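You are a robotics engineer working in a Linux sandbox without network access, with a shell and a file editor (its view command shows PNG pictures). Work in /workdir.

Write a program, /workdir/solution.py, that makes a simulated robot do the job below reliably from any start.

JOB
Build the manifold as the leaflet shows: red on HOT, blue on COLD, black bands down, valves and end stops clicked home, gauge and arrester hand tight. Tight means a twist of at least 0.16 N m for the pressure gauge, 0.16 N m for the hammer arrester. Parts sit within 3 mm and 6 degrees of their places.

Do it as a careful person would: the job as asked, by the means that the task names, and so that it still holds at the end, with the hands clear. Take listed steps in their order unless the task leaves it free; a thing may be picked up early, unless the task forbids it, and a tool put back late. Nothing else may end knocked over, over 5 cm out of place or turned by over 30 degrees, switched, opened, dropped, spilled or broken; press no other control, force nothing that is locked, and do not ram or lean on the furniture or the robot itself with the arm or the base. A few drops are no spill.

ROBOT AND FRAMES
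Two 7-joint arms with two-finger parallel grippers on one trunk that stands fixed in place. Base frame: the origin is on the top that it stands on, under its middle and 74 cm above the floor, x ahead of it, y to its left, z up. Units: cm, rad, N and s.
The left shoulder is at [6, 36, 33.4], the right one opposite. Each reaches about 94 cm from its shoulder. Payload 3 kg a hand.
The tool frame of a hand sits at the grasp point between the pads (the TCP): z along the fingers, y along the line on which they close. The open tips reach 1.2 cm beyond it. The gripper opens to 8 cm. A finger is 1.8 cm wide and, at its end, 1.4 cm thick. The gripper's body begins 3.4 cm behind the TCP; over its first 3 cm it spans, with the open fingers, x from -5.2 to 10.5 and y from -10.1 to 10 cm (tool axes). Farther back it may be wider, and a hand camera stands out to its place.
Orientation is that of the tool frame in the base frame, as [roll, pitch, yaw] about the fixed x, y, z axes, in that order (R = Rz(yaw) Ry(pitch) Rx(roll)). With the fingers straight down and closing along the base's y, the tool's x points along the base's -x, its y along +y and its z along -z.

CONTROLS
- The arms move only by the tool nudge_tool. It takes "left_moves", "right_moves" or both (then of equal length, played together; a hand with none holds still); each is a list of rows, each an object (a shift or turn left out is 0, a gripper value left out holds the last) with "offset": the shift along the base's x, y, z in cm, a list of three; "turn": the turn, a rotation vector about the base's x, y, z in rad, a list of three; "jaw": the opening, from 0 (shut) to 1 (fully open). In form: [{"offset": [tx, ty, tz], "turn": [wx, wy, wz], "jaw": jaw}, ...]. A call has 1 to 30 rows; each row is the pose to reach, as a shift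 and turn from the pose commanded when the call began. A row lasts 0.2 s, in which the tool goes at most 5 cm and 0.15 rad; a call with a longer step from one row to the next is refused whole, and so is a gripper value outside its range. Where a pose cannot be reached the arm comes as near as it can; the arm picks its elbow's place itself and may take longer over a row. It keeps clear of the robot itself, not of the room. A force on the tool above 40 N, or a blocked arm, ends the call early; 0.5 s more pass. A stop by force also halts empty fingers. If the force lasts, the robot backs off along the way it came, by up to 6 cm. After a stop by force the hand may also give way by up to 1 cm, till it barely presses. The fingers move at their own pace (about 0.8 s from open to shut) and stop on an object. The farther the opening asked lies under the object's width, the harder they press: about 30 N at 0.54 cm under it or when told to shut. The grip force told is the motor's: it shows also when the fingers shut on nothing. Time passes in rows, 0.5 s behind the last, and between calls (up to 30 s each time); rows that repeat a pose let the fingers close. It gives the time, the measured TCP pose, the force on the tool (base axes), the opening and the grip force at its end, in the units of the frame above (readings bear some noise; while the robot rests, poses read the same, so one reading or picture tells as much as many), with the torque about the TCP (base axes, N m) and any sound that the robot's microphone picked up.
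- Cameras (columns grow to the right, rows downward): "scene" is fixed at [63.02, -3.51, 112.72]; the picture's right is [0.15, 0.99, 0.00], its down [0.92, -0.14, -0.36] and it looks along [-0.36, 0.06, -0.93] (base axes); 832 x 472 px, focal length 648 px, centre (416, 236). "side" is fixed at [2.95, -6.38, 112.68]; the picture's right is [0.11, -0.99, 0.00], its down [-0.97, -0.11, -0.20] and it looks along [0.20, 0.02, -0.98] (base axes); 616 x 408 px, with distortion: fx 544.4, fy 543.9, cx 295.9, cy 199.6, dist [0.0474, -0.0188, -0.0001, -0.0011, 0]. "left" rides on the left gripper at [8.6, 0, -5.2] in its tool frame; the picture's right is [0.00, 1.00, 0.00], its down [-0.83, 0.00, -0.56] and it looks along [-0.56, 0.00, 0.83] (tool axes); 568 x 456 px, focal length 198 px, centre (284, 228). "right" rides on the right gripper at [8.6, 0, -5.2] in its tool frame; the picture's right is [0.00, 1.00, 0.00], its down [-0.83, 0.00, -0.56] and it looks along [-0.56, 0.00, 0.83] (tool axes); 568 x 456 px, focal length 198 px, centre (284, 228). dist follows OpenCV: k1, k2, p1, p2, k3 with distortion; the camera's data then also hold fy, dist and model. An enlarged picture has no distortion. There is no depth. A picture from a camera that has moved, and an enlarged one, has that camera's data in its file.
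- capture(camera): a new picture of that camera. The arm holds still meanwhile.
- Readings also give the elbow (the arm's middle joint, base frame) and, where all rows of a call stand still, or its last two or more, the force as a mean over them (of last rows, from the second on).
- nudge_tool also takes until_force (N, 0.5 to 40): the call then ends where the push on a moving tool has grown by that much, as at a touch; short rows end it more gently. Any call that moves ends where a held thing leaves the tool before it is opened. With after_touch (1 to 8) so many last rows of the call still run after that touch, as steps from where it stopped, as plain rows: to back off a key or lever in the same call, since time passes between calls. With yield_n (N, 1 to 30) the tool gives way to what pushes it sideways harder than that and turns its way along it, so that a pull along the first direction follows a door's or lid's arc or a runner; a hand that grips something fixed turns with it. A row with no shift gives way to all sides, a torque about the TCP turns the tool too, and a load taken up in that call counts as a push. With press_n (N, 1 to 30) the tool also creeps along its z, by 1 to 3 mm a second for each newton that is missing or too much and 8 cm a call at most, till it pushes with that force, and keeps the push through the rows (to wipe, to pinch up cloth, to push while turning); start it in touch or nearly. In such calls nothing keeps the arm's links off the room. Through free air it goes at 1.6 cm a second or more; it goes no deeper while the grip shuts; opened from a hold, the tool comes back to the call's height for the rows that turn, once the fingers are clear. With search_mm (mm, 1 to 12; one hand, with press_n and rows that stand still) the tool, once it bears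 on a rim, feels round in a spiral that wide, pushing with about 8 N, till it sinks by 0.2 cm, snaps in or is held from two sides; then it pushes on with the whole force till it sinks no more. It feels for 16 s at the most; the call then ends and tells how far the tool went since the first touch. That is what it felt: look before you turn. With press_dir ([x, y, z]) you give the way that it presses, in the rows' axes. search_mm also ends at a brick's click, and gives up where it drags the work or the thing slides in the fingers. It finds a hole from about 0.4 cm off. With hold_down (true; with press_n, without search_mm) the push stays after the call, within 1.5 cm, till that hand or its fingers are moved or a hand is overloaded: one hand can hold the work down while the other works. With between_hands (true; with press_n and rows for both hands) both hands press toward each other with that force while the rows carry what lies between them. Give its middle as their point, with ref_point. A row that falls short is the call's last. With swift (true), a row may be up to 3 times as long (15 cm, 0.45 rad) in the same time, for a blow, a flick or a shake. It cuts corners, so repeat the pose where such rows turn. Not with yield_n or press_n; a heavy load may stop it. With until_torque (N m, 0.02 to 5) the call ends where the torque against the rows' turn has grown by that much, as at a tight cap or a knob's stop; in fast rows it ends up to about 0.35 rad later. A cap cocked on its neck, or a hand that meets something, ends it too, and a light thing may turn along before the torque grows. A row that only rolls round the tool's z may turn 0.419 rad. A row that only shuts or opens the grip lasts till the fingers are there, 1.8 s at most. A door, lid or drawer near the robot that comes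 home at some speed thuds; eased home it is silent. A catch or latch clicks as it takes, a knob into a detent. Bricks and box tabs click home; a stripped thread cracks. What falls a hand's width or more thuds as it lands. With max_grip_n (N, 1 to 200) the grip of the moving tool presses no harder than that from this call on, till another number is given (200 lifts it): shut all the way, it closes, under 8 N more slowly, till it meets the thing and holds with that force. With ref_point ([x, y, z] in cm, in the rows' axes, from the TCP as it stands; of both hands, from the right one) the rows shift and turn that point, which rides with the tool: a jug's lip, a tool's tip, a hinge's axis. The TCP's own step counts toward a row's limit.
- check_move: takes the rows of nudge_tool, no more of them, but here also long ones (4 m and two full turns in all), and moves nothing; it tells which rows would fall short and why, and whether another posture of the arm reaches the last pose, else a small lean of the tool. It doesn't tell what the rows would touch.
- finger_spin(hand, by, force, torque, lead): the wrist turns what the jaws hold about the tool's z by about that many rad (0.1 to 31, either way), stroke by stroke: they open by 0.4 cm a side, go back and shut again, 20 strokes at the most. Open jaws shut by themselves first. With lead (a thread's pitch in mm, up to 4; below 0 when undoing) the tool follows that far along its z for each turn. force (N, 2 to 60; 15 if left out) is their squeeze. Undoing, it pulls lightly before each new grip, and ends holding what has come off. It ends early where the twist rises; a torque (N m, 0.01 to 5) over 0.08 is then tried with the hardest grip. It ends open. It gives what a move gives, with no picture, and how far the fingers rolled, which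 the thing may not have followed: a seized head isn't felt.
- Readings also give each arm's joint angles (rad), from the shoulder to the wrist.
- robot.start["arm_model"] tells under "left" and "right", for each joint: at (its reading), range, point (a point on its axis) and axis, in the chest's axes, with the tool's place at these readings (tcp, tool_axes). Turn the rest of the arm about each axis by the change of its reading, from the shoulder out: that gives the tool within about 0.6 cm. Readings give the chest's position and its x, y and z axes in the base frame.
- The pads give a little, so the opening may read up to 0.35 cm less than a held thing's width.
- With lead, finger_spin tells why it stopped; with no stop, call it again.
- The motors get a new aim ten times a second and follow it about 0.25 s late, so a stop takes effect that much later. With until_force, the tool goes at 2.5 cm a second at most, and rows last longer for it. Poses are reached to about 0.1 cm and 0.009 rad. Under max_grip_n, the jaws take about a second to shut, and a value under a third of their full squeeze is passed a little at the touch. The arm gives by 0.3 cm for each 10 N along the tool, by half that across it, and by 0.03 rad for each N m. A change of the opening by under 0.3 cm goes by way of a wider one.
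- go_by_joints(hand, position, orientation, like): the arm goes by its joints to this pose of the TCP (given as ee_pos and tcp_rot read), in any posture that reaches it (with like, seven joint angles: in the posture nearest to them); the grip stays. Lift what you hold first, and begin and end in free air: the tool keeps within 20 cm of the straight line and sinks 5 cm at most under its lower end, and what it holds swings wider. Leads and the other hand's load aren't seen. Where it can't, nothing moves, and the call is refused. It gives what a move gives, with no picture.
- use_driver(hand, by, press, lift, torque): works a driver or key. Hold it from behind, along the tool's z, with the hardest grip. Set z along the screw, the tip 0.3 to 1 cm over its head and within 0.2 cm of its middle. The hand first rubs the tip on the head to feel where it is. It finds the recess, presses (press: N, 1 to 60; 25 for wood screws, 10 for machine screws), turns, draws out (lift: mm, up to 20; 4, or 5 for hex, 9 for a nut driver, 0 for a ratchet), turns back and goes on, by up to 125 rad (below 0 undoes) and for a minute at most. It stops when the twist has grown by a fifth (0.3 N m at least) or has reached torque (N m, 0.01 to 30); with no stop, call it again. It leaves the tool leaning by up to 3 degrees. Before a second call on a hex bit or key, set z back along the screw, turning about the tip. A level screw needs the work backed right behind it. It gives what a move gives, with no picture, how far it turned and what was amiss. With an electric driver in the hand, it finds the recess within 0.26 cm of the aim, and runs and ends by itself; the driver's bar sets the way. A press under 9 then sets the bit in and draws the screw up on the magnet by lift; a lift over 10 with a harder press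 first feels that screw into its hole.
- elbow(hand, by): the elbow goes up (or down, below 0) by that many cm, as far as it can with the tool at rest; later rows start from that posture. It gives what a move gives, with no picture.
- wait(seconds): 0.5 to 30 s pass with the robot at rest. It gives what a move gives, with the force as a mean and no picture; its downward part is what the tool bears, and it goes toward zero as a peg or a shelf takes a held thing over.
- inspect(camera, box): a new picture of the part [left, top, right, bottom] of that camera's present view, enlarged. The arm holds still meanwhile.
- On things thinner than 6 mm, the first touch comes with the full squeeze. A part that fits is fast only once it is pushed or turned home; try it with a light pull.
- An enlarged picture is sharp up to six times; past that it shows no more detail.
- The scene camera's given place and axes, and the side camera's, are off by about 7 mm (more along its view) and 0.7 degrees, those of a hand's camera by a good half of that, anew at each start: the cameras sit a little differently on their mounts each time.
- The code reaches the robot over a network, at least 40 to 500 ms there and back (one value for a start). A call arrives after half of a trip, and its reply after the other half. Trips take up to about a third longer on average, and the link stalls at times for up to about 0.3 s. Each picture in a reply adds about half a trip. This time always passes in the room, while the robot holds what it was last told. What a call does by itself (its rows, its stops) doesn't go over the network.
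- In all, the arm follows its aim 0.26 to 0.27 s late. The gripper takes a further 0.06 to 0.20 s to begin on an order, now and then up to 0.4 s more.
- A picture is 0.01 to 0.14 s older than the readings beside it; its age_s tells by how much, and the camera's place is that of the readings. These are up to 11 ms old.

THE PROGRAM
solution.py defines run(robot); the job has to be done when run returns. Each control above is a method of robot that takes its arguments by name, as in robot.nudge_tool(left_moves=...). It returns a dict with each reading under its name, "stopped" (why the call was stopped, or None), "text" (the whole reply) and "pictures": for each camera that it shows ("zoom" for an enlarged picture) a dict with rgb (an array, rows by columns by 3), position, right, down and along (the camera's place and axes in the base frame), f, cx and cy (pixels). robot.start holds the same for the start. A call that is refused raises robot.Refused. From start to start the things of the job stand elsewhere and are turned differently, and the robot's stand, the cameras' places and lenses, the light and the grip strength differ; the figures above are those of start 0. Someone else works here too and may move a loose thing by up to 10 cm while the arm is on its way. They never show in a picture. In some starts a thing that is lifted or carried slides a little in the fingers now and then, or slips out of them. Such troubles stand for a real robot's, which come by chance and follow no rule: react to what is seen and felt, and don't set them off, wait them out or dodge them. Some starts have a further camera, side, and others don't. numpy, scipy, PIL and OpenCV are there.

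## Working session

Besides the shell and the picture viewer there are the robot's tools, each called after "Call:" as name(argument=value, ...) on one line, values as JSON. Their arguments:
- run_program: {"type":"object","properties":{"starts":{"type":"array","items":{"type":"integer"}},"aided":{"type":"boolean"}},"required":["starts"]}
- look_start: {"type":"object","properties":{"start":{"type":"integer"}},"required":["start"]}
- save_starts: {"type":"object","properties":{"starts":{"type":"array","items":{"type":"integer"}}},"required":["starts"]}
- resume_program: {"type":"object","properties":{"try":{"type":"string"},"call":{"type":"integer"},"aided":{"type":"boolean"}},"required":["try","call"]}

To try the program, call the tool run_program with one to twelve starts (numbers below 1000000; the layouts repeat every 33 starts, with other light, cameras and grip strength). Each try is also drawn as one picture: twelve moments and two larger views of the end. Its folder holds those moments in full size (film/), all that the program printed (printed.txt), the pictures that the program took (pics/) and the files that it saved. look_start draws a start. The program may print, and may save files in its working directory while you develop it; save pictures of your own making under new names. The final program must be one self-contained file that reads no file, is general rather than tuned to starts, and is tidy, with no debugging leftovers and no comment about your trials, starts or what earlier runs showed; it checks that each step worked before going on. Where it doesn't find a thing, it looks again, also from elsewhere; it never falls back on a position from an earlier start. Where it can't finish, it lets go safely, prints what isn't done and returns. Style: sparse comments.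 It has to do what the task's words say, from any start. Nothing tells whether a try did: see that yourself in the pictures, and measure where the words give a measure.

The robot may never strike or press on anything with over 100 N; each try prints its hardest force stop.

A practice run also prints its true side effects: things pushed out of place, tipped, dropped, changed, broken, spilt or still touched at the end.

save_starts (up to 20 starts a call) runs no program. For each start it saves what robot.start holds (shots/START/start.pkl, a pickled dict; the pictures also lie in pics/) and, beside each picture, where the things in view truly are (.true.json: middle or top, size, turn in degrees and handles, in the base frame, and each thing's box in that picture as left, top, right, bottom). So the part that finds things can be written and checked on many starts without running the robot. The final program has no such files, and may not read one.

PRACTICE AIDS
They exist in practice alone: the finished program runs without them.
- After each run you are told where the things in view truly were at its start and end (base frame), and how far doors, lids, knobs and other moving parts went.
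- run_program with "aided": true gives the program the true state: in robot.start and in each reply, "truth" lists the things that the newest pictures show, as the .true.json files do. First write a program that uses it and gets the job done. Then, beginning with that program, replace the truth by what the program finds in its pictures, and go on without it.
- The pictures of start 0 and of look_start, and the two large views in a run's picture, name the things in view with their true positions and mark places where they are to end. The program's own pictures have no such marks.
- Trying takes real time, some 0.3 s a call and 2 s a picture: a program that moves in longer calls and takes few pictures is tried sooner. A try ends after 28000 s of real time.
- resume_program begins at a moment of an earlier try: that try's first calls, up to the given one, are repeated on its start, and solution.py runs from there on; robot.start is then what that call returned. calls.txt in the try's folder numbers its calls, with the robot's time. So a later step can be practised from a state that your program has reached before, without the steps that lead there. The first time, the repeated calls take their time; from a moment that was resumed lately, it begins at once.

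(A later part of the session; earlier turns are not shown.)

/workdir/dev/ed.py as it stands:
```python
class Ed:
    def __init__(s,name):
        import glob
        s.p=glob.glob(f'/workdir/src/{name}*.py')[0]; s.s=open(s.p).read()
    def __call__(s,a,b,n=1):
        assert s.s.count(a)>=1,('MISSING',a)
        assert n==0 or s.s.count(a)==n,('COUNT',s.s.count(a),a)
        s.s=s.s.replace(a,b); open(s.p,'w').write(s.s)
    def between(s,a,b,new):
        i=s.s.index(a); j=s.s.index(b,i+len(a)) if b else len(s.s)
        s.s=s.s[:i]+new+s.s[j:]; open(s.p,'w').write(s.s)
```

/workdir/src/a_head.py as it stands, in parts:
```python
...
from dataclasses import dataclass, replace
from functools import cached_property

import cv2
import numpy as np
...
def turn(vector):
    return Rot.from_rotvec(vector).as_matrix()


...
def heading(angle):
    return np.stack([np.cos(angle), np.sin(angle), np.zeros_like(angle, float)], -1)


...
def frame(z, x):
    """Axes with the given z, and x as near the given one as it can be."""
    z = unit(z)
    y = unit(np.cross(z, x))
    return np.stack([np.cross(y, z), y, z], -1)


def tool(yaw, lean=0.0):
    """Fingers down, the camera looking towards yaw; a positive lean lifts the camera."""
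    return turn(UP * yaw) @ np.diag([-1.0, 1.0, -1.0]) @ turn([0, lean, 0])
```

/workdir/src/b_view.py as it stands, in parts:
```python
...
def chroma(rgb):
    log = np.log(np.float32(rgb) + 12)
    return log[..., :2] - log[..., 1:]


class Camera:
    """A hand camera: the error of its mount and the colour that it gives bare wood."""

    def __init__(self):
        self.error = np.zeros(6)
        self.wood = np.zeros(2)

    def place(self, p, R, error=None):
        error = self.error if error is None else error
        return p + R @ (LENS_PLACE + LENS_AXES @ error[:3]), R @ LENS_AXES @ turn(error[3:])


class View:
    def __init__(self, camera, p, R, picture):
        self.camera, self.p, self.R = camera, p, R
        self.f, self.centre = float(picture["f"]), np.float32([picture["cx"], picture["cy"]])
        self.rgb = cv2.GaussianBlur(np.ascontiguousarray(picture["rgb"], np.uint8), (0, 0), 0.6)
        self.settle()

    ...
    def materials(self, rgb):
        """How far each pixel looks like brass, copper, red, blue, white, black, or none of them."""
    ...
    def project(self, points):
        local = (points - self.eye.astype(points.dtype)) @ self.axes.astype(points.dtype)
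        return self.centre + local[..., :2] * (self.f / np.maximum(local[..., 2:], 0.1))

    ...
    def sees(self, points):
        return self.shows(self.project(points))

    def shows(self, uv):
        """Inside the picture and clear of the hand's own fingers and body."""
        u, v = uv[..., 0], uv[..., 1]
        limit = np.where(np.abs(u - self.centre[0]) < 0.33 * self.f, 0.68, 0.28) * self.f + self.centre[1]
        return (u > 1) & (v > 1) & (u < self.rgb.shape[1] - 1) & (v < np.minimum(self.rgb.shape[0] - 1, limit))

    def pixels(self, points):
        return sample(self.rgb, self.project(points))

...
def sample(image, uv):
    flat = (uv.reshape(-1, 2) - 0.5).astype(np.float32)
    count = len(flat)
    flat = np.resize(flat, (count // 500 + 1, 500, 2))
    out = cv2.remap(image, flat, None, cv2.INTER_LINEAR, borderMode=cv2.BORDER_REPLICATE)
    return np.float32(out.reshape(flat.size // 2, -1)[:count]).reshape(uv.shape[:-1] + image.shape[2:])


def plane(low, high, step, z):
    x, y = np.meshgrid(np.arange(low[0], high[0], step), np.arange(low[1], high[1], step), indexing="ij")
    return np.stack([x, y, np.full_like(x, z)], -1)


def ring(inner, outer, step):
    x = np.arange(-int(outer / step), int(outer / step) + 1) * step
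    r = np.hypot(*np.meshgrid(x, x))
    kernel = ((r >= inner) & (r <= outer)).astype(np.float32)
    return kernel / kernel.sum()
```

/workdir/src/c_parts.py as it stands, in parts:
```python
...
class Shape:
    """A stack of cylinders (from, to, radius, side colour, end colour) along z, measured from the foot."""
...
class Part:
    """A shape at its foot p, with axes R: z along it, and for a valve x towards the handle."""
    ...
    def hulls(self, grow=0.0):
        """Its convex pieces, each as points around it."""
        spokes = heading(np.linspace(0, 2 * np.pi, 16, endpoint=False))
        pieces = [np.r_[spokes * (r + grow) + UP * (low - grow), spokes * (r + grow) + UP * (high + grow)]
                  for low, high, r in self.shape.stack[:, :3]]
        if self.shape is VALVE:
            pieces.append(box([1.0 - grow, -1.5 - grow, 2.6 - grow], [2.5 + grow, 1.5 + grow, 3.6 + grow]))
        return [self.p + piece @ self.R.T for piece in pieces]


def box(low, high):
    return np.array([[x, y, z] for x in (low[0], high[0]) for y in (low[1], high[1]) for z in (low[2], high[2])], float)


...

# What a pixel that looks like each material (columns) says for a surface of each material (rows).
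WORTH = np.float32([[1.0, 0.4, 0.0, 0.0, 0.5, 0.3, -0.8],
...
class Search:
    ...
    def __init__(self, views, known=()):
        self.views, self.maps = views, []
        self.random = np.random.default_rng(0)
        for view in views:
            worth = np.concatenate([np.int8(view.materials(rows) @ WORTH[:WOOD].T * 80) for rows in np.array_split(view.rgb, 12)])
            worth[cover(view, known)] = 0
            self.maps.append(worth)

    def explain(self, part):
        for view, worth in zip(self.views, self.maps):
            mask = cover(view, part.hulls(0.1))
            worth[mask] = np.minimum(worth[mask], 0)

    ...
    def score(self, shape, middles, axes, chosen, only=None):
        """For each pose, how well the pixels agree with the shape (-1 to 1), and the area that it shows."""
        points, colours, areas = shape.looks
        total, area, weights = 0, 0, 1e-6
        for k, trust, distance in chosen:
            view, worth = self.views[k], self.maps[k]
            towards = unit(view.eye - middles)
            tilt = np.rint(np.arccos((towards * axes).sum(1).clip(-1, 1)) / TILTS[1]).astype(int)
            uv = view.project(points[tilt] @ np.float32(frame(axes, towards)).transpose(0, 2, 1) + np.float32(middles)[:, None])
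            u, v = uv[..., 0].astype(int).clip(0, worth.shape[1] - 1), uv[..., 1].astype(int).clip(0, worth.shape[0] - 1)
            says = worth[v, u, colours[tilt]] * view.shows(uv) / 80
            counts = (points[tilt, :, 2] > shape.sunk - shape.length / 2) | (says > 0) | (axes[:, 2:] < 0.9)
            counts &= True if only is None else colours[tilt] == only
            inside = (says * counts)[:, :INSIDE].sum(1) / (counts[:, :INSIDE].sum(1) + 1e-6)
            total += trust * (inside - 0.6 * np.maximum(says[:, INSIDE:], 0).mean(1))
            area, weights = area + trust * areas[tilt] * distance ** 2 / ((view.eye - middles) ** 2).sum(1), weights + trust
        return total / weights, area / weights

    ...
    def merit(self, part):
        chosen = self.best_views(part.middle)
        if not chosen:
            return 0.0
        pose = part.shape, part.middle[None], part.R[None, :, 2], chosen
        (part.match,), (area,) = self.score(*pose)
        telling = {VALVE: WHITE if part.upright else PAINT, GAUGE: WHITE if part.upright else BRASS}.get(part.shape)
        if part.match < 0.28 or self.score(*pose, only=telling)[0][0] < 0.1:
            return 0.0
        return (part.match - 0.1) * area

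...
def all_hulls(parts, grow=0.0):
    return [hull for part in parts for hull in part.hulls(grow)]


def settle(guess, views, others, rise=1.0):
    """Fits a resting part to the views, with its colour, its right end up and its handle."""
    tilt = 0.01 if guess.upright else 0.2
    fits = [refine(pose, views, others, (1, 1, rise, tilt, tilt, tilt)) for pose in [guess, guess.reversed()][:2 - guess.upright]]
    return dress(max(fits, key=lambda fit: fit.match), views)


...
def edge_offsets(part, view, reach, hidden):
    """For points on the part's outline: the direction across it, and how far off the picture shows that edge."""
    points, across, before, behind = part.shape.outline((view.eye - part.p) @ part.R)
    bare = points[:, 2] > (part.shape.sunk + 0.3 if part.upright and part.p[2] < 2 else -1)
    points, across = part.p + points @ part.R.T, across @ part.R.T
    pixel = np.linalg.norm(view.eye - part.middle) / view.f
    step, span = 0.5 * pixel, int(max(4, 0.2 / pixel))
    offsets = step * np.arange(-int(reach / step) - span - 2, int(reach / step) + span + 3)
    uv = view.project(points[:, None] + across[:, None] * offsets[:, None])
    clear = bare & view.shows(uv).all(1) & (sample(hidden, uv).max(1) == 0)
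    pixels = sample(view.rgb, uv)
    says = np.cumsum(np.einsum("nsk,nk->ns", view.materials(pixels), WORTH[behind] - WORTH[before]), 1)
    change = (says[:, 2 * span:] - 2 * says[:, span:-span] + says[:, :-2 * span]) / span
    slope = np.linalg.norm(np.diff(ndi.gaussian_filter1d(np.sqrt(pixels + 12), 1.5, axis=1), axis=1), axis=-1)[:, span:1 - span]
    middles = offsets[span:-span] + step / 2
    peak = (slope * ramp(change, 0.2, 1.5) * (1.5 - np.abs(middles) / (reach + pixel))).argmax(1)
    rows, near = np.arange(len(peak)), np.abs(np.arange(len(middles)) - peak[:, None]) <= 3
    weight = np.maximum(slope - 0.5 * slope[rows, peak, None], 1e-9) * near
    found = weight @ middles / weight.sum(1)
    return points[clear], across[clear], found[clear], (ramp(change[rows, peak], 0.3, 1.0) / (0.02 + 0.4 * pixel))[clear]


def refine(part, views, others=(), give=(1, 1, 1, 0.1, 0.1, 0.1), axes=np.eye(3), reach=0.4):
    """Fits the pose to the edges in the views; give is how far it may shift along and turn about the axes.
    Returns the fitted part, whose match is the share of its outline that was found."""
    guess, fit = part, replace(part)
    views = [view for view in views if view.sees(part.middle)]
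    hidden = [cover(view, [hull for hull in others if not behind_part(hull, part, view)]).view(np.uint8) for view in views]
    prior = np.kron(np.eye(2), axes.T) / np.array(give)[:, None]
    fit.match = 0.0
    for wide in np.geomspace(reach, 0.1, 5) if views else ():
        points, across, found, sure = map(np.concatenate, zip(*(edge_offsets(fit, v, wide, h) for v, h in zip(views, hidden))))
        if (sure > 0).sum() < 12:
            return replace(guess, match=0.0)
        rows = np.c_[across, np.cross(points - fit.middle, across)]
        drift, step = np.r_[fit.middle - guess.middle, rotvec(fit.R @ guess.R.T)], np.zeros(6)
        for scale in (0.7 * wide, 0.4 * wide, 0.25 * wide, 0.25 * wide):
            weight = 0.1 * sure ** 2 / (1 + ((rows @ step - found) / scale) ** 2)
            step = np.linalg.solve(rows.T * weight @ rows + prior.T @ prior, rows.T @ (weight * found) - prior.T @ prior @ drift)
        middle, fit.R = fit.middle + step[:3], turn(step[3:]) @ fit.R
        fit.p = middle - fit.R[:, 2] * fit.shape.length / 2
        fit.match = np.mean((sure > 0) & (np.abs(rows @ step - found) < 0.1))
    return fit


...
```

View /workdir/v/a.png

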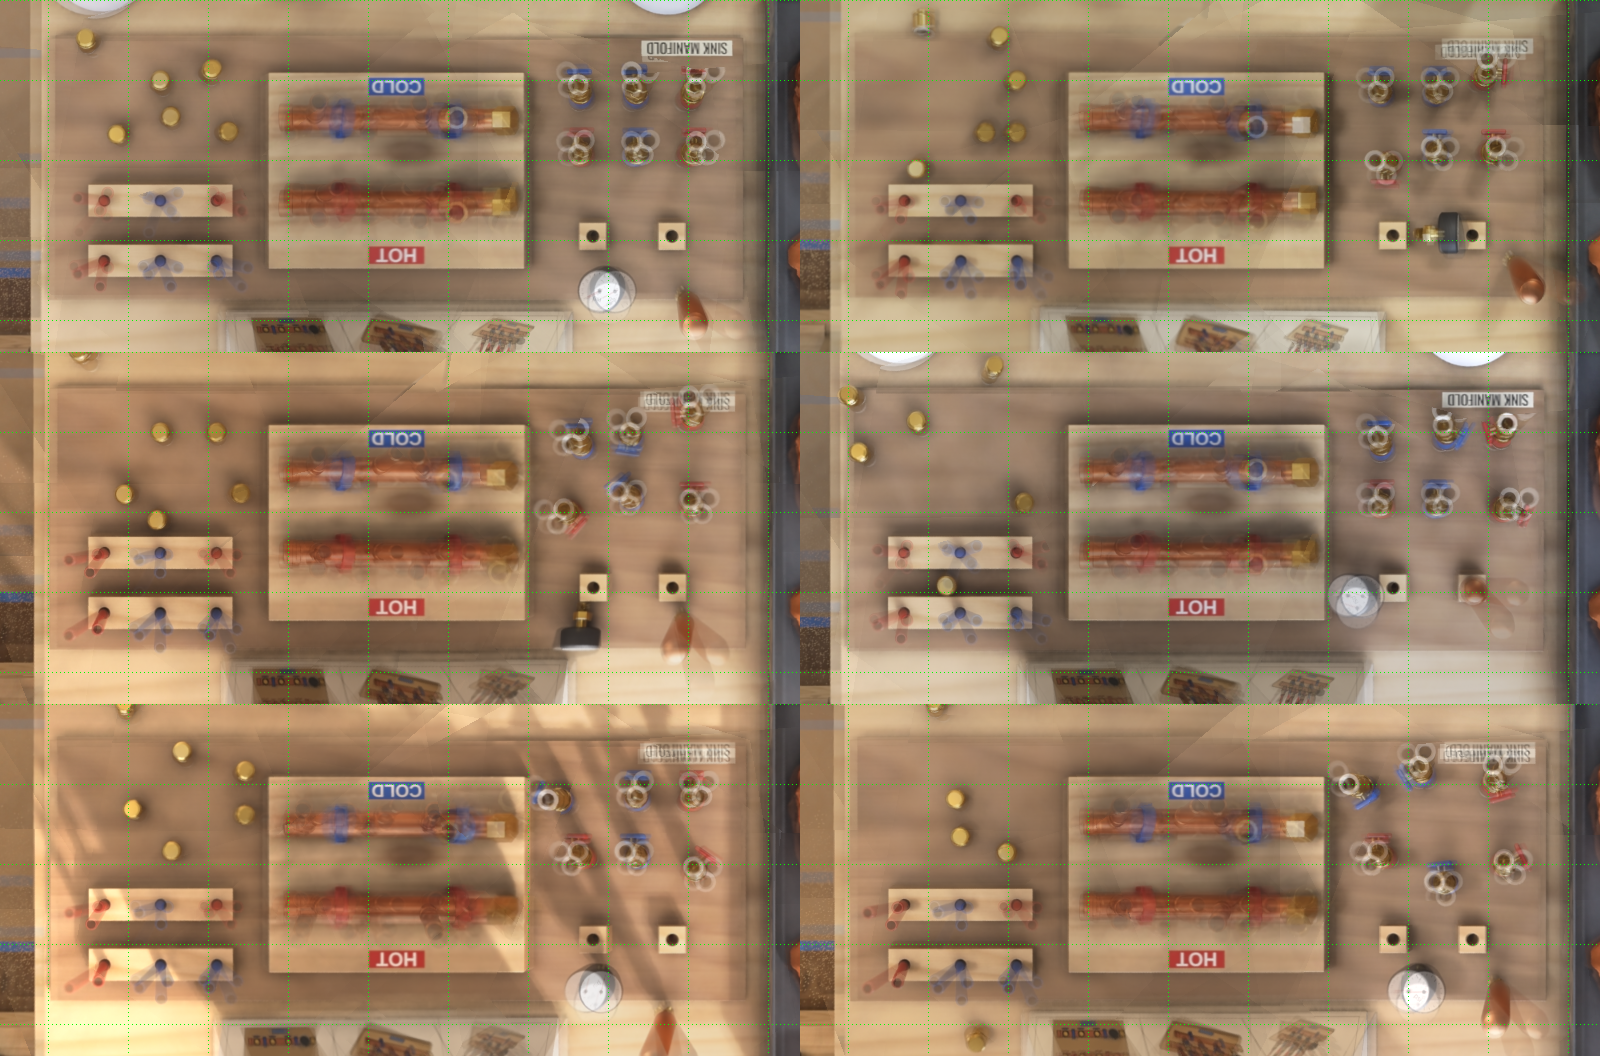

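```bash
cd /workdir
cat > src/d_board.py <<'E'
# ---------------------------------------------------------------- the board

STUB_TOP, PORT_TOP, MAT_TOP = 9.88, 8.2, 0.9
COLD, HOT = -4.8, 4.8
STUBS = np.array([[x, y, STUB_TOP] for x in (COLD, HOT) for y in (-7.0, 0.0, 7.0)])
PORT_Y = 14.47
LABELS = {BLUE: -9.2, RED: 11.9}
MAT = box([-16.0, -40.5, 0], [18.0, 47.5, MAT_TOP])
WOODWORK = [box([-11.0, -12.5, 0], [13.5, 19.5, 2.8]), *(box([x - 2, -35, 0], [x + 2, -17, 2.8]) for x in (5.0, 12.5)),
            *(box([7.8, y - 1.7, 0], [11.2, y + 1.7, 2.8]) for y in (28.0, 38.0))]
HEADER = Shape("header", (0, 30.5, 1.6, COPPER, COPPER), (6.7, 8.1, 1.95, PAINT, PAINT), (21.7, 23.1, 1.95, PAINT, PAINT))
STUB = Shape("stub", (0, 4.0, 0.635, COPPER, COPPER), (0, 1.6, 0.9, COPPER, COPPER))
PORT = Shape("port", (0, 2.5, 1.15, BRASS, BRASS))
MARKS = ([(x, y, 5.8, COPPER) for x in (COLD, HOT) for y in (-10, -8.5, -5.5, -2, 2, 3.5, 5, 9)]
         + [(x, y, 5.8, BRASS) for x in (COLD, HOT) for y in (14.5, 17.5, 18.5)]
         + [(x + dx, y, 5.5, colour) for x, colour in ((COLD, BLUE), (HOT, RED)) for dx in (-1.4, 1.4) for y in (-3.8, 11.2)]
         + [(x, y, 2.8, colour) for colour, x in LABELS.items() for y in (0.6, 2.5, 4.5, 6.4)])


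@dataclass
class Board:
    """The jig with its mat and racks. Its frame lies under the stubs, x from COLD to HOT and y towards the ports."""
    p: np.ndarray
    yaw: float

    def at(self, local):
        return self.p + np.asarray(local, float) @ turn(UP * self.yaw).T

    def fittings(self):
        along = frame(heading(self.yaw + np.pi / 2), UP)
        return ([Part(HEADER, self.at([x, -11.2, 4.8]), along) for x in (COLD, HOT)]
                + [Part(STUB, self.at(stub - UP * STUB.length), np.eye(3)) for stub in STUBS]
                + [Part(PORT, self.at([x, PORT_Y, PORT_TOP - PORT.length]), np.eye(3)) for x in (COLD, HOT)])

    def hulls(self):
        """Everything on it that has a part's colour."""
        labels = [self.at(box([x - 1.3, -0.2, 2.7], [x + 1.3, 7.2, 2.8])) for x in LABELS.values()]
        return labels + all_hulls(self.fittings(), 0.2)


def find_board(view):
    """A first guess from the pipes, clips and labels in one wide view, or None."""
    marks = np.array(MARKS)
    colours = marks[:, 3].astype(int)
    image = np.concatenate([view.materials(rows)[..., :WHITE] for rows in np.array_split(view.rgb, 12)])
    centre, yaw = view.eye * [1, 1, 0], 0.0
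    for reach, step, swing in ((36, 1.5, np.pi), (2, 0.25, 0.15)):
        blurred = cv2.GaussianBlur(image, (0, 0), 2.5 * step)
        places = plane(centre - reach, centre + reach, step, 0).reshape(-1, 1, 3)
        best = -1
        for angle in yaw + np.arange(-swing, swing, step / 15):
            uv = view.project(np.float32(places + marks[:, :3] @ turn(UP * angle).T))
            u, v = view.cells(uv)
            scores = (blurred[v, u, colours] * view.shows(uv)).mean(1)
            if scores.max() > best:
                best, centre, yaw = scores.max(), places[scores.argmax(), 0], angle
    return Board(centre, yaw) if best > 0.45 else None


def stub_centre(view, guess, reach):
    """Where the picture shows the grey disc on top of a stub, or None."""
    step = 0.06
    grid = plane(guess - reach - 1, guess + reach + 1, step, guess[2])
    if not view.sees(grid).all():
        return None
    warm = chroma(view.pixels(grid)).sum(-1)
    warm = np.abs(warm - np.median(warm) + 0.45)
    score = cv2.filter2D(np.minimum(warm, 0.9), -1, ring(0.62, 0.95, step)) - 1.5 * cv2.filter2D(warm, -1, ring(0, 0.42, step))
    centre = grid.reshape(-1, 3)[np.where(np.linalg.norm(grid - guess, axis=-1) < reach, score, -9).argmax()]
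    spokes = heading(np.linspace(0, 2 * np.pi, 40, endpoint=False))
    radii = np.linspace(0.25, 0.8, 23)
    for _ in range(3):
        rise = np.diff(view.pixels(centre + spokes[:, None] * radii[:, None]) @ [1, 0, -1], axis=1)
        weight = np.maximum(rise - 0.5 * rise.max(1, keepdims=True), 0) + 1e-9
        edge = weight @ (radii[1:] + radii[:-1]) / 2 / weight.sum(1)
        fit = least_squares(lambda c: spokes[:, :2] @ c[:2] + c[2] - edge, [0, 0, 0.55], loss="cauchy", f_scale=0.03)
        centre = centre + [fit.x[0], fit.x[1], 0]
    if np.median(np.abs(fit.fun)) < 0.03 and abs(fit.x[2] - 0.55) < 0.07:
        return view.project(centre)
    return None


def calibrate(views, board):
    """Fits the board and the cameras' mounts to the stubs in the views; tells whether that worked."""
    cameras = list(dict.fromkeys(view.camera for view in views))
    for reach in (1.5, 0.6, 0.3):
        found = [(view, stub, stub_centre(view, board.at(stub), reach)) for view in views for stub in STUBS]
        found = [entry for entry in found if entry[2] is not None]
        if min(sum(view.camera is camera for view, _, _ in found) for camera in cameras) < 14:
            return False

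        def misfit(x):
            moved, errors = Board(np.r_[x[:2], 0], x[2]), x[3:].reshape(-1, 6)
            lens = {view: view.camera.place(view.p, view.R, errors[cameras.index(view.camera)]) for view in views}
            out = []
            for view, stub, uv in found:
                local = (moved.at(stub) - lens[view][0]) @ lens[view][1]
                out.append(view.centre + view.f * local[:2] / local[2] - uv)
            return np.r_[np.ravel(out), np.ravel(errors * [0.2, 0.2, 0.2, 10, 10, 10])]

        fit = least_squares(misfit, np.r_[board.p[:2], board.yaw, np.ravel([c.error for c in cameras])], loss="cauchy", f_scale=0.4)
        board.p, board.yaw = np.r_[fit.x[:2], 0], fit.x[2]
        for camera, error in zip(cameras, fit.x[3:].reshape(-1, 6)):
            camera.error = error
        for view in views:
            view.settle()
    strip = board.at(plane((-2, -6), (2, 12), 0.3, 2.8))
    for camera in cameras:
        camera.wood = np.median(np.concatenate([chroma(v.pixels(strip))[v.sees(strip)] for v in views if v.camera is camera]), 0)
    return np.median(np.abs(fit.fun)) < 0.35


def find_leaflet(views, board):
    """Slices of the sloping card behind the board, from where its print agrees between the views."""
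    prints = [(view, cv2.GaussianBlur(view.rgb[..., 1], (0, 0), view.f / 130)) for view in views]
    y, z = np.meshgrid(np.arange(-30, 40, 0.5), np.arange(3, 16, 0.5), indexing="ij")

    def agreement(foot, slope, part=np.s_[:]):
        points = np.float32(board.at(np.stack([foot + slope * z[part], y[part], z[part]], -1)))
        details, seen = [], np.array([view.sees(points) for view, _ in prints])
        for view, grey in prints:
            detail = np.log(sample(grey, view.project(points)) + 12)
            detail -= cv2.blur(detail, (5, 5))
            details.append(detail / np.sqrt(cv2.blur(detail ** 2, (5, 5)) + 1e-4))
        details, count = np.array(details) * seen, seen.sum(0)
        return ((details.sum(0) ** 2 - (details ** 2).sum(0)) / (count * (count - 1) + 1)).mean(1)

    middles, slopes = np.meshgrid(np.arange(20, 34, 0.5), np.arange(0.2, 0.9, 0.1))
    foot, slope = max(zip((middles - 9 * slopes).ravel(), slopes.ravel()), key=lambda c: agreement(*c, np.s_[45:90]).mean())
    profile = ndi.gaussian_filter1d(agreement(foot, slope), 2)
    if profile.max() < 0.25:
        return []
    card = y[profile > 0.3 * profile.max(), 0]
    return [board.at(box([foot + slope * (top - 1) - 0.3, card.min() - 2, 0], [foot + 30, card.max() + 2, top])) for top in range(1, 26)]


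E
python3 - <<'E'
exec(open('/workdir/dev/ed.py').read())
e=Ed('b_')
e.between("    def __init__(self, camera, p, R, picture):","    def settle",'''    def __init__(self, camera, p, R, width, picture):
        self.camera, self.p, self.R = camera, p, R
        self.f, self.centre = float(picture["f"]), np.float32([picture["cx"], picture["cy"]])
        self.rgb = cv2.GaussianBlur(np.ascontiguousarray(picture["rgb"], np.uint8), (0, 0), 0.6)
        self.settle()
        self.blind = self.cover([p + hull @ R.T for hull in hand_boxes(width, 0.12)[:5]])

''')
e.between("    def shows(self, uv):","    def pixels",'''    def cells(self, uv):
        return uv[..., 0].astype(int).clip(0, self.rgb.shape[1] - 1), uv[..., 1].astype(int).clip(0, self.rgb.shape[0] - 1)

    def shows(self, uv):
        """Inside the picture and clear of the hand itself."""
        u, v = self.cells(uv)
        return (u > 0) & (v > 0) & (u < self.rgb.shape[1] - 1) & (v < self.rgb.shape[0] - 1) & ~self.blind[v, u]

    def cover(self, hulls):
        mask = np.zeros(self.rgb.shape[:2], np.uint8)
        for hull in hulls:
            if ((hull - self.eye) @ self.axes[:, 2]).min() > 0.5:
                cv2.fillConvexPoly(mask, cv2.convexHull(np.rint(self.project(hull) - 0.5).astype(np.int32)), 1)
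        return mask > 0

''')
e('''class Camera:''','''def hand_boxes(width, grow=0.0):
    """The gripper in its tool frame: the fingers, the palm, and then what lies behind the camera."""
    half = width / 2
    finger = [box([-0.9, half, -0.8], [0.9, half + 1.4, 1.2], grow), box([-1.05, half, -3.6], [1.05, half + 2.6, -0.8], grow)]
    return [*finger, *(piece * [1, -1, 1] for piece in finger), box([-2.0, -10.3, -5.5], [2.0, 10.3, -3.5], grow),
            box([-3.1, -10.3, -12], [3.1, 10.3, -5.5], grow), box([-5.3, -1.6, -8.5], [10.8, 1.6, -3.4], grow),
            box([-4.5, -9.5, -24], [4.5, 4.5, -12], grow)]


class Camera:''')
e=Ed('a_')
e('''def tool(yaw''','''def box(low, high, grow=0.0):
    return np.array(list(product(*zip(np.subtract(low, grow), np.add(high, grow)))))


def tool(yaw''')
e("from functools import cached_property\n","from functools import cached_property\nfrom itertools import product\n")
e=Ed('c_')
e.between("def box(low, high):","# What a pixel","")
e("cover(view, known)","view.cover(known)")
e("cover(view, part.hulls(0.1))","view.cover(part.hulls(0.1))")
e("cover(view, [hull for","view.cover([hull for")
e("u, v = uv[..., 0].astype(int).clip(0, worth.shape[1] - 1), uv[..., 1].astype(int).clip(0, worth.shape[0] - 1)","u, v = view.cells(uv)")
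e("box([1.0 - grow, -1.5 - grow, 2.6 - grow], [2.5 + grow, 1.5 + grow, 3.6 + grow])","box([1.0, -1.5, 2.6], [2.5, 1.5, 3.6], grow)")
e("""        telling = {VALVE: WHITE if part.upright else PAINT, GAUGE: WHITE if part.upright else BRASS}.get(part.shape)
""","""        telling = ({VALVE: WHITE, GAUGE: WHITE} if part.upright else {VALVE: PAINT, GAUGE: BRASS, RISER: BLACK}).get(part.shape)
""")
e("part.shape.sunk + 0.3 if part.upright and part.p[2] < 2 else -1","1.2 * part.shape.sunk - 0.1 if part.upright and part.p[2] < 2 else -1")
E
cat > dev/lib.py <<'E'
import glob,pickle,time,sys,os
for _f in sorted(glob.glob('/workdir/src/[a-y]_*.py')): exec(compile(open(_f).read(),_f,'exec'))
np.set_printoptions(precision=3,suppress=True,linewidth=170)
def load(s,cal=True):
    d=pickle.load(open(glob.glob(f'/workdir/runs/02[01]_start{s}/survey.pkl')[0],'rb'))
    cams={h:Camera() for h in('left','right')}; c=None
    if cal:
        c=pickle.load(open(f'/workdir/dev/cal{s}.pkl','rb'))
        for h in cams: cams[h].error,cams[h].wood=c[h]
    vs=[]
    for q in d['views']:
        v=View(cams[q['hand']],q['p'],q['R'],8,q); v.tag=q['tag']; v.hand=q['hand']; vs.append(v)
    return d,cams,vs,(Board(c['board'][0]*[1,1,0],c['board'][1]) if cal else None)
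ST=[0,1,3,4,6,8,11,12,14,18,19,21,22,23]
def draw(v,hulls,im=None,c=(0,255,0)):
    im=v.rgb.copy() if im is None else im
    cs,_=cv2.findContours(v.cover(hulls).astype(np.uint8),cv2.RETR_LIST,cv2.CHAIN_APPROX_NONE); cv2.drawContours(im,cs,-1,c,1)
    return im
def sheet(ims,cols=3,scale=1):
    ims=[cv2.resize(i,(int(568*scale),int(456*scale)),interpolation=cv2.INTER_AREA) for i in ims]; ims+=[ims[0]*0]*(-len(ims)%cols)
    cv2.imwrite('/workdir/v/a.png',np.vstack([np.hstack(ims[i:i+cols]) for i in range(0,len(ims),cols)])[:,:,::-1])
E
cat > dev/t_board.py <<'E'
exec(open('dev/lib.py').read())
for s in ST:
    d,cams,vs,_=load(s,False); t=time.time(); v=vs[0]
    cams['left'].wood=np.median(chroma(v.rgb[60:260,140:420]).reshape(-1,2),0); w0=cams['left'].wood
    b=find_board(v); t1=time.time()
    if b is None: print(s,'none'); continue
    print(s,b.p-d['B'],round(b.yaw,3),end=' ')
    ok=calibrate([v for v in vs if v.tag=='cal'],b); t2=time.time()
    for v in vs: v.settle()
    L=find_leaflet(vs,b); l=[h-b.p for h in L]
    print(ok,b.p-d['B'],round(b.yaw,3),w0-cams['left'].wood,L and np.r_[l[0][0,:2],l[0][-1,1],l[-1][0,0]].round(1),'%.1f %.1f %.1f'%(t1-t,t2-t1,time.time()-t2))
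v=vs[2]; im=v.rgb.copy(); im[v.blind]=im[v.blind]//2+np.uint8([0,100,0]); sheet([im,draw(vs[0],L)],2)
E
python3 dev/t_board.py
```

```text
0 [-0.916  0.049  0.   ] -0.008 True [-0.003 -0.002  0.   ] 0.003 [0.012 0.002] [ 19.8 -18.4  25.7  31.8] 0.6 2.8 1.3
1 [-0.374 -0.24   0.   ] -0.008 True [0.008 0.012 0.   ] 0.003 [ 0.011 -0.001] [ 19.8 -19.9  28.2  31.8] 0.6 3.2 1.2
3 [-0.649 -0.282  0.   ] -0.008 True [0.002 0.012 0.   ] -0.001 [0.024 0.003] [ 19.7 -16.5  28.5  31.7] 0.5 3.4 1.2
4 [-0.72  -0.319  0.   ] -0.008 True [0.011 0.018 0.   ] -0.007 [0.026 0.005] [ 19.1 -20.1  27.1  31.1] 0.5 3.8 0.8
6 [-0.962  0.322  0.   ] -0.008 True [0.014 0.023 0.   ] 0.003 [-0.007 -0.011] [ 18.9 -20.4  26.1  33.3] 0.5 4.6 1.1
8 [-0.138  0.004  0.   ] -0.008 True [0.001 0.001 0.   ] 0.003 [0.023 0.002] [ 20.3 -15.9  32.2  32.3] 0.6 4.9 1.3
11 [-0.404 -0.399  0.   ] -0.008 True [0.004 0.011 0.   ] -0.002 [0.018 0.003] [ 19.7 -16.   28.9  31.7] 0.6 3.2 1.3
12 [-0.076  0.081  0.   ] 0.008 True [ 0.001 -0.002  0.   ] 0.004 [ 0.02  -0.003] [ 19.8 -20.4  27.7  31.8] 0.7 3.5 1.0
14 [-0.63   0.079  0.   ] -0.042 True [0.006 0.012 0.   ] 0.002 [0.025 0.002] [ 19.2 -18.   25.1  31.2] 0.7 3.7 1.0
18 [-0.279  0.022  0.   ] -0.025 True [0.    0.017 0.   ] 0.001 [0.01  0.003] [ 19.7 -18.5  28.   31.7] 0.5 3.7 1.2
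19 [-0.887 -0.408  0.   ] 0.008 True [0.003 0.013 0.   ] 0.009 [0.014 0.003] [ 19.9 -20.3  28.4  31.9] 0.7 3.3 1.2
21 [-0.79  -0.134  0.   ] -0.008 True [-0.007  0.022  0.   ] 0.0 [ 0.015 -0.001] [ 20.2 -21.5  26.   32.2] 0.6 4.3 1.1
22 [-0.779  0.132  0.   ] -0.008 True [0.006 0.009 0.   ] 0.005 [0.003 0.001] [ 20.3 -17.4  29.2  32.3] 0.5 3.9 0.8
23 [-1.08  -0.061  0.   ] -0.025 True [0.003 0.017 0.   ] -0.002 [ 0.017 -0.004] [ 19.7 -18.5  22.9  31.7] 0.6 3.4 1.0
```

View /workdir/v/a.png

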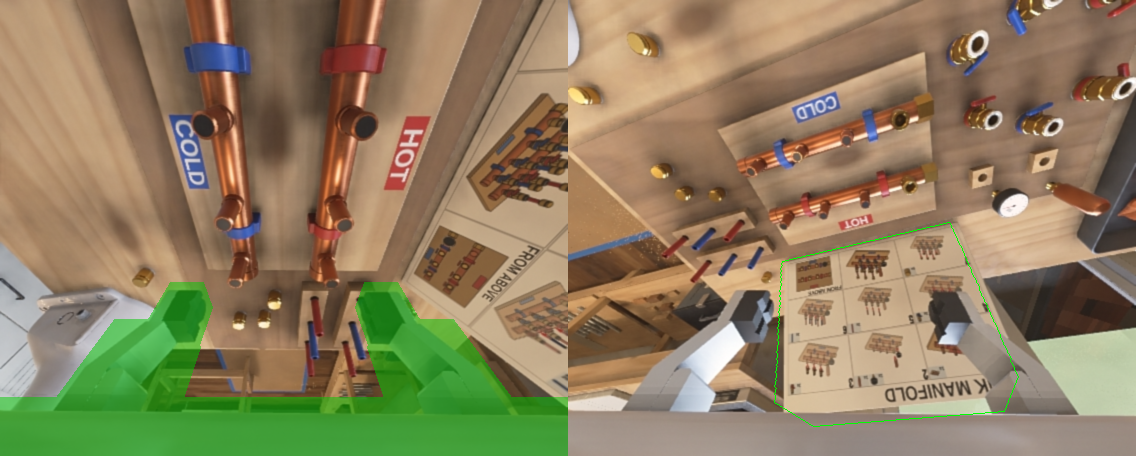

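```bash
cd /workdir; python3 - <<'E'
import pickle,numpy as np
d=pickle.load(open('shots/0/start.pkl','rb'))
print([k for k in d])
for h in('left','right'): print(np.array(d['arm_model'][h]['point'])[:2])
for s in range(0,33,4):
    d=pickle.load(open(f'shots/{s}/start.pkl','rb')); print(s,d['chest position'],d['arm_model']['left']['point'][1],d['left_ee_pos'],d['left_tcp_rot'],d['right_ee_pos'],d['right_tcp_rot'])
E
grep -h -i -m3 "snap" runs/01*/printed.txt | cut -c1-250 | head -5; grep -h "spin\|twist" runs/01*/printed.txt | cut -c1-420 | head -4
```

```text
['stopped', 'text', 'clock', 'left_ee_pos', 'left_tcp_rot', 'left_contact_force', 'left_moment', 'left_width', 'left_grasp_force', 'left_joint angles', 'left_elbow', 'right_ee_pos', 'right_tcp_rot', 'right_contact_force', 'right_moment', 'right_width', 'right_grasp_force', 'right_joint angles', 'right_elbow', 'chest position', 'chest axes', 'pictures', 'arm_model']
[[ 6. 36.  0.]
 [ 6. 36.  0.]]
[[  6. -36.   0.]
 [  6. -36.   0.]]
0 [0.0, -0.01, 33.39] [6.0, 36.0, 0.0] [55.63, -6.17, 31.62] [3.142, 0.0, -3.141] [69.46, -36.0, 31.59] [3.142, 0.0, 3.141]
4 [-0.01, 0.03, 33.41] [6.0, 36.0, 0.0] [53.44, -1.25, 33.27] [3.141, 0.0, -3.141] [45.28, -39.94, 34.11] [-3.141, 0.0, -3.142]
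8 [0.0, -0.0, 33.4] [6.0, 36.0, 0.0] [66.09, 3.31, 30.95] [3.141, 0.0, -3.141] [36.89, -35.93, 32.76] [-3.14, 0.0, -3.141]
12 [0.01, -0.0, 33.38] [6.0, 36.0, 0.0] [64.19, -0.97, 31.38] [3.142, 0.0, -3.141] [34.25, -48.17, 26.16] [3.141, 0.0, -3.141]
16 [0.02, 0.01, 33.4] [6.0, 36.0, 0.0] [57.32, 0.77, 27.17] [3.141, 0.0, -3.142] [46.88, -48.11, 29.0] [3.141, 0.0, -3.14]
20 [-0.01, 0.01, 33.39] [6.0, 36.0, 0.0] [57.11, -2.36, 33.83] [3.141, 0.0, -3.141] [41.91, -54.57, 31.93] [3.141, 0.0, 3.141]
24 [0.01, -0.01, 33.4] [6.0, 36.0, 0.0] [48.4, 3.3, 27.1] [3.141, 0.0, 3.141] [40.13, -51.71, 29.15] [3.141, 0.0, 3.141]
28 [-0.0, -0.0, 33.41] [6.0, 36.0, 0.0] [57.18, -2.61, 31.85] [3.141, 0.0, -3.142] [38.36, -38.87, 31.88] [3.141, 0.0, 3.141]
32 [-0.01, 0.0, 33.39] [6.0, 36.0, 0.0] [48.48, 1.96, 31.09] [-3.142, 0.0, 3.141] [47.13, -42.17, 30.58] [3.142, 0.0, 3.141]
   ! heard snap
search 75.6 [32.83, 5.47, 13.09] [3.133, 0.005, 3.138] F [-0.53, 0.99, 6.27] M [0.09, 0.01, 0.08] w 2.37 31.7 {'the left tool went since the first touch': [-0.02, -0.02, -1.41], 'heard': 'snap'}
   ! heard snap
11 155.7 [42.35, -1.44, 19.6] [3.136, 0.0, -3.142] F [-0.32, 0.81, 4.51] M [0.07, -0.02, -0.01] w 2.25 31.7 {'heard': 'snap'}
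   ! heard snap
twist 56.7 [42.3, -1.48, 13.06] [-3.138, 0.004, -3.045] F [0.08, 0.83, 17.83] M [-0.01, 0.06, -0.02] w 2.36 31.8 {}
twist 58.2 [42.29, -1.5, 13.06] [-3.138, 0.002, 3.138] F [-0.97, -0.59, 17.8] M [-0.02, 0.09, -0.03] w 2.36 31.7 {}
spin 39.9 [32.61, 12.92, 12.17] [3.136, 0.0, -0.002] F [0.14, -0.13, -0.07] M [0.01, 0.02, 0.02] w 7.3 0.1 {'fingers rolled': 6.283, 'strokes': 3}
spin 71.1 [32.55, 12.91, 11.99] [3.14, 0.007, -0.002] F [-0.09, 0.07, -0.17] M [0.0, 0.01, -0.04] w 7.3 0.1 {'fingers rolled': 6.283, 'strokes': 3}
```

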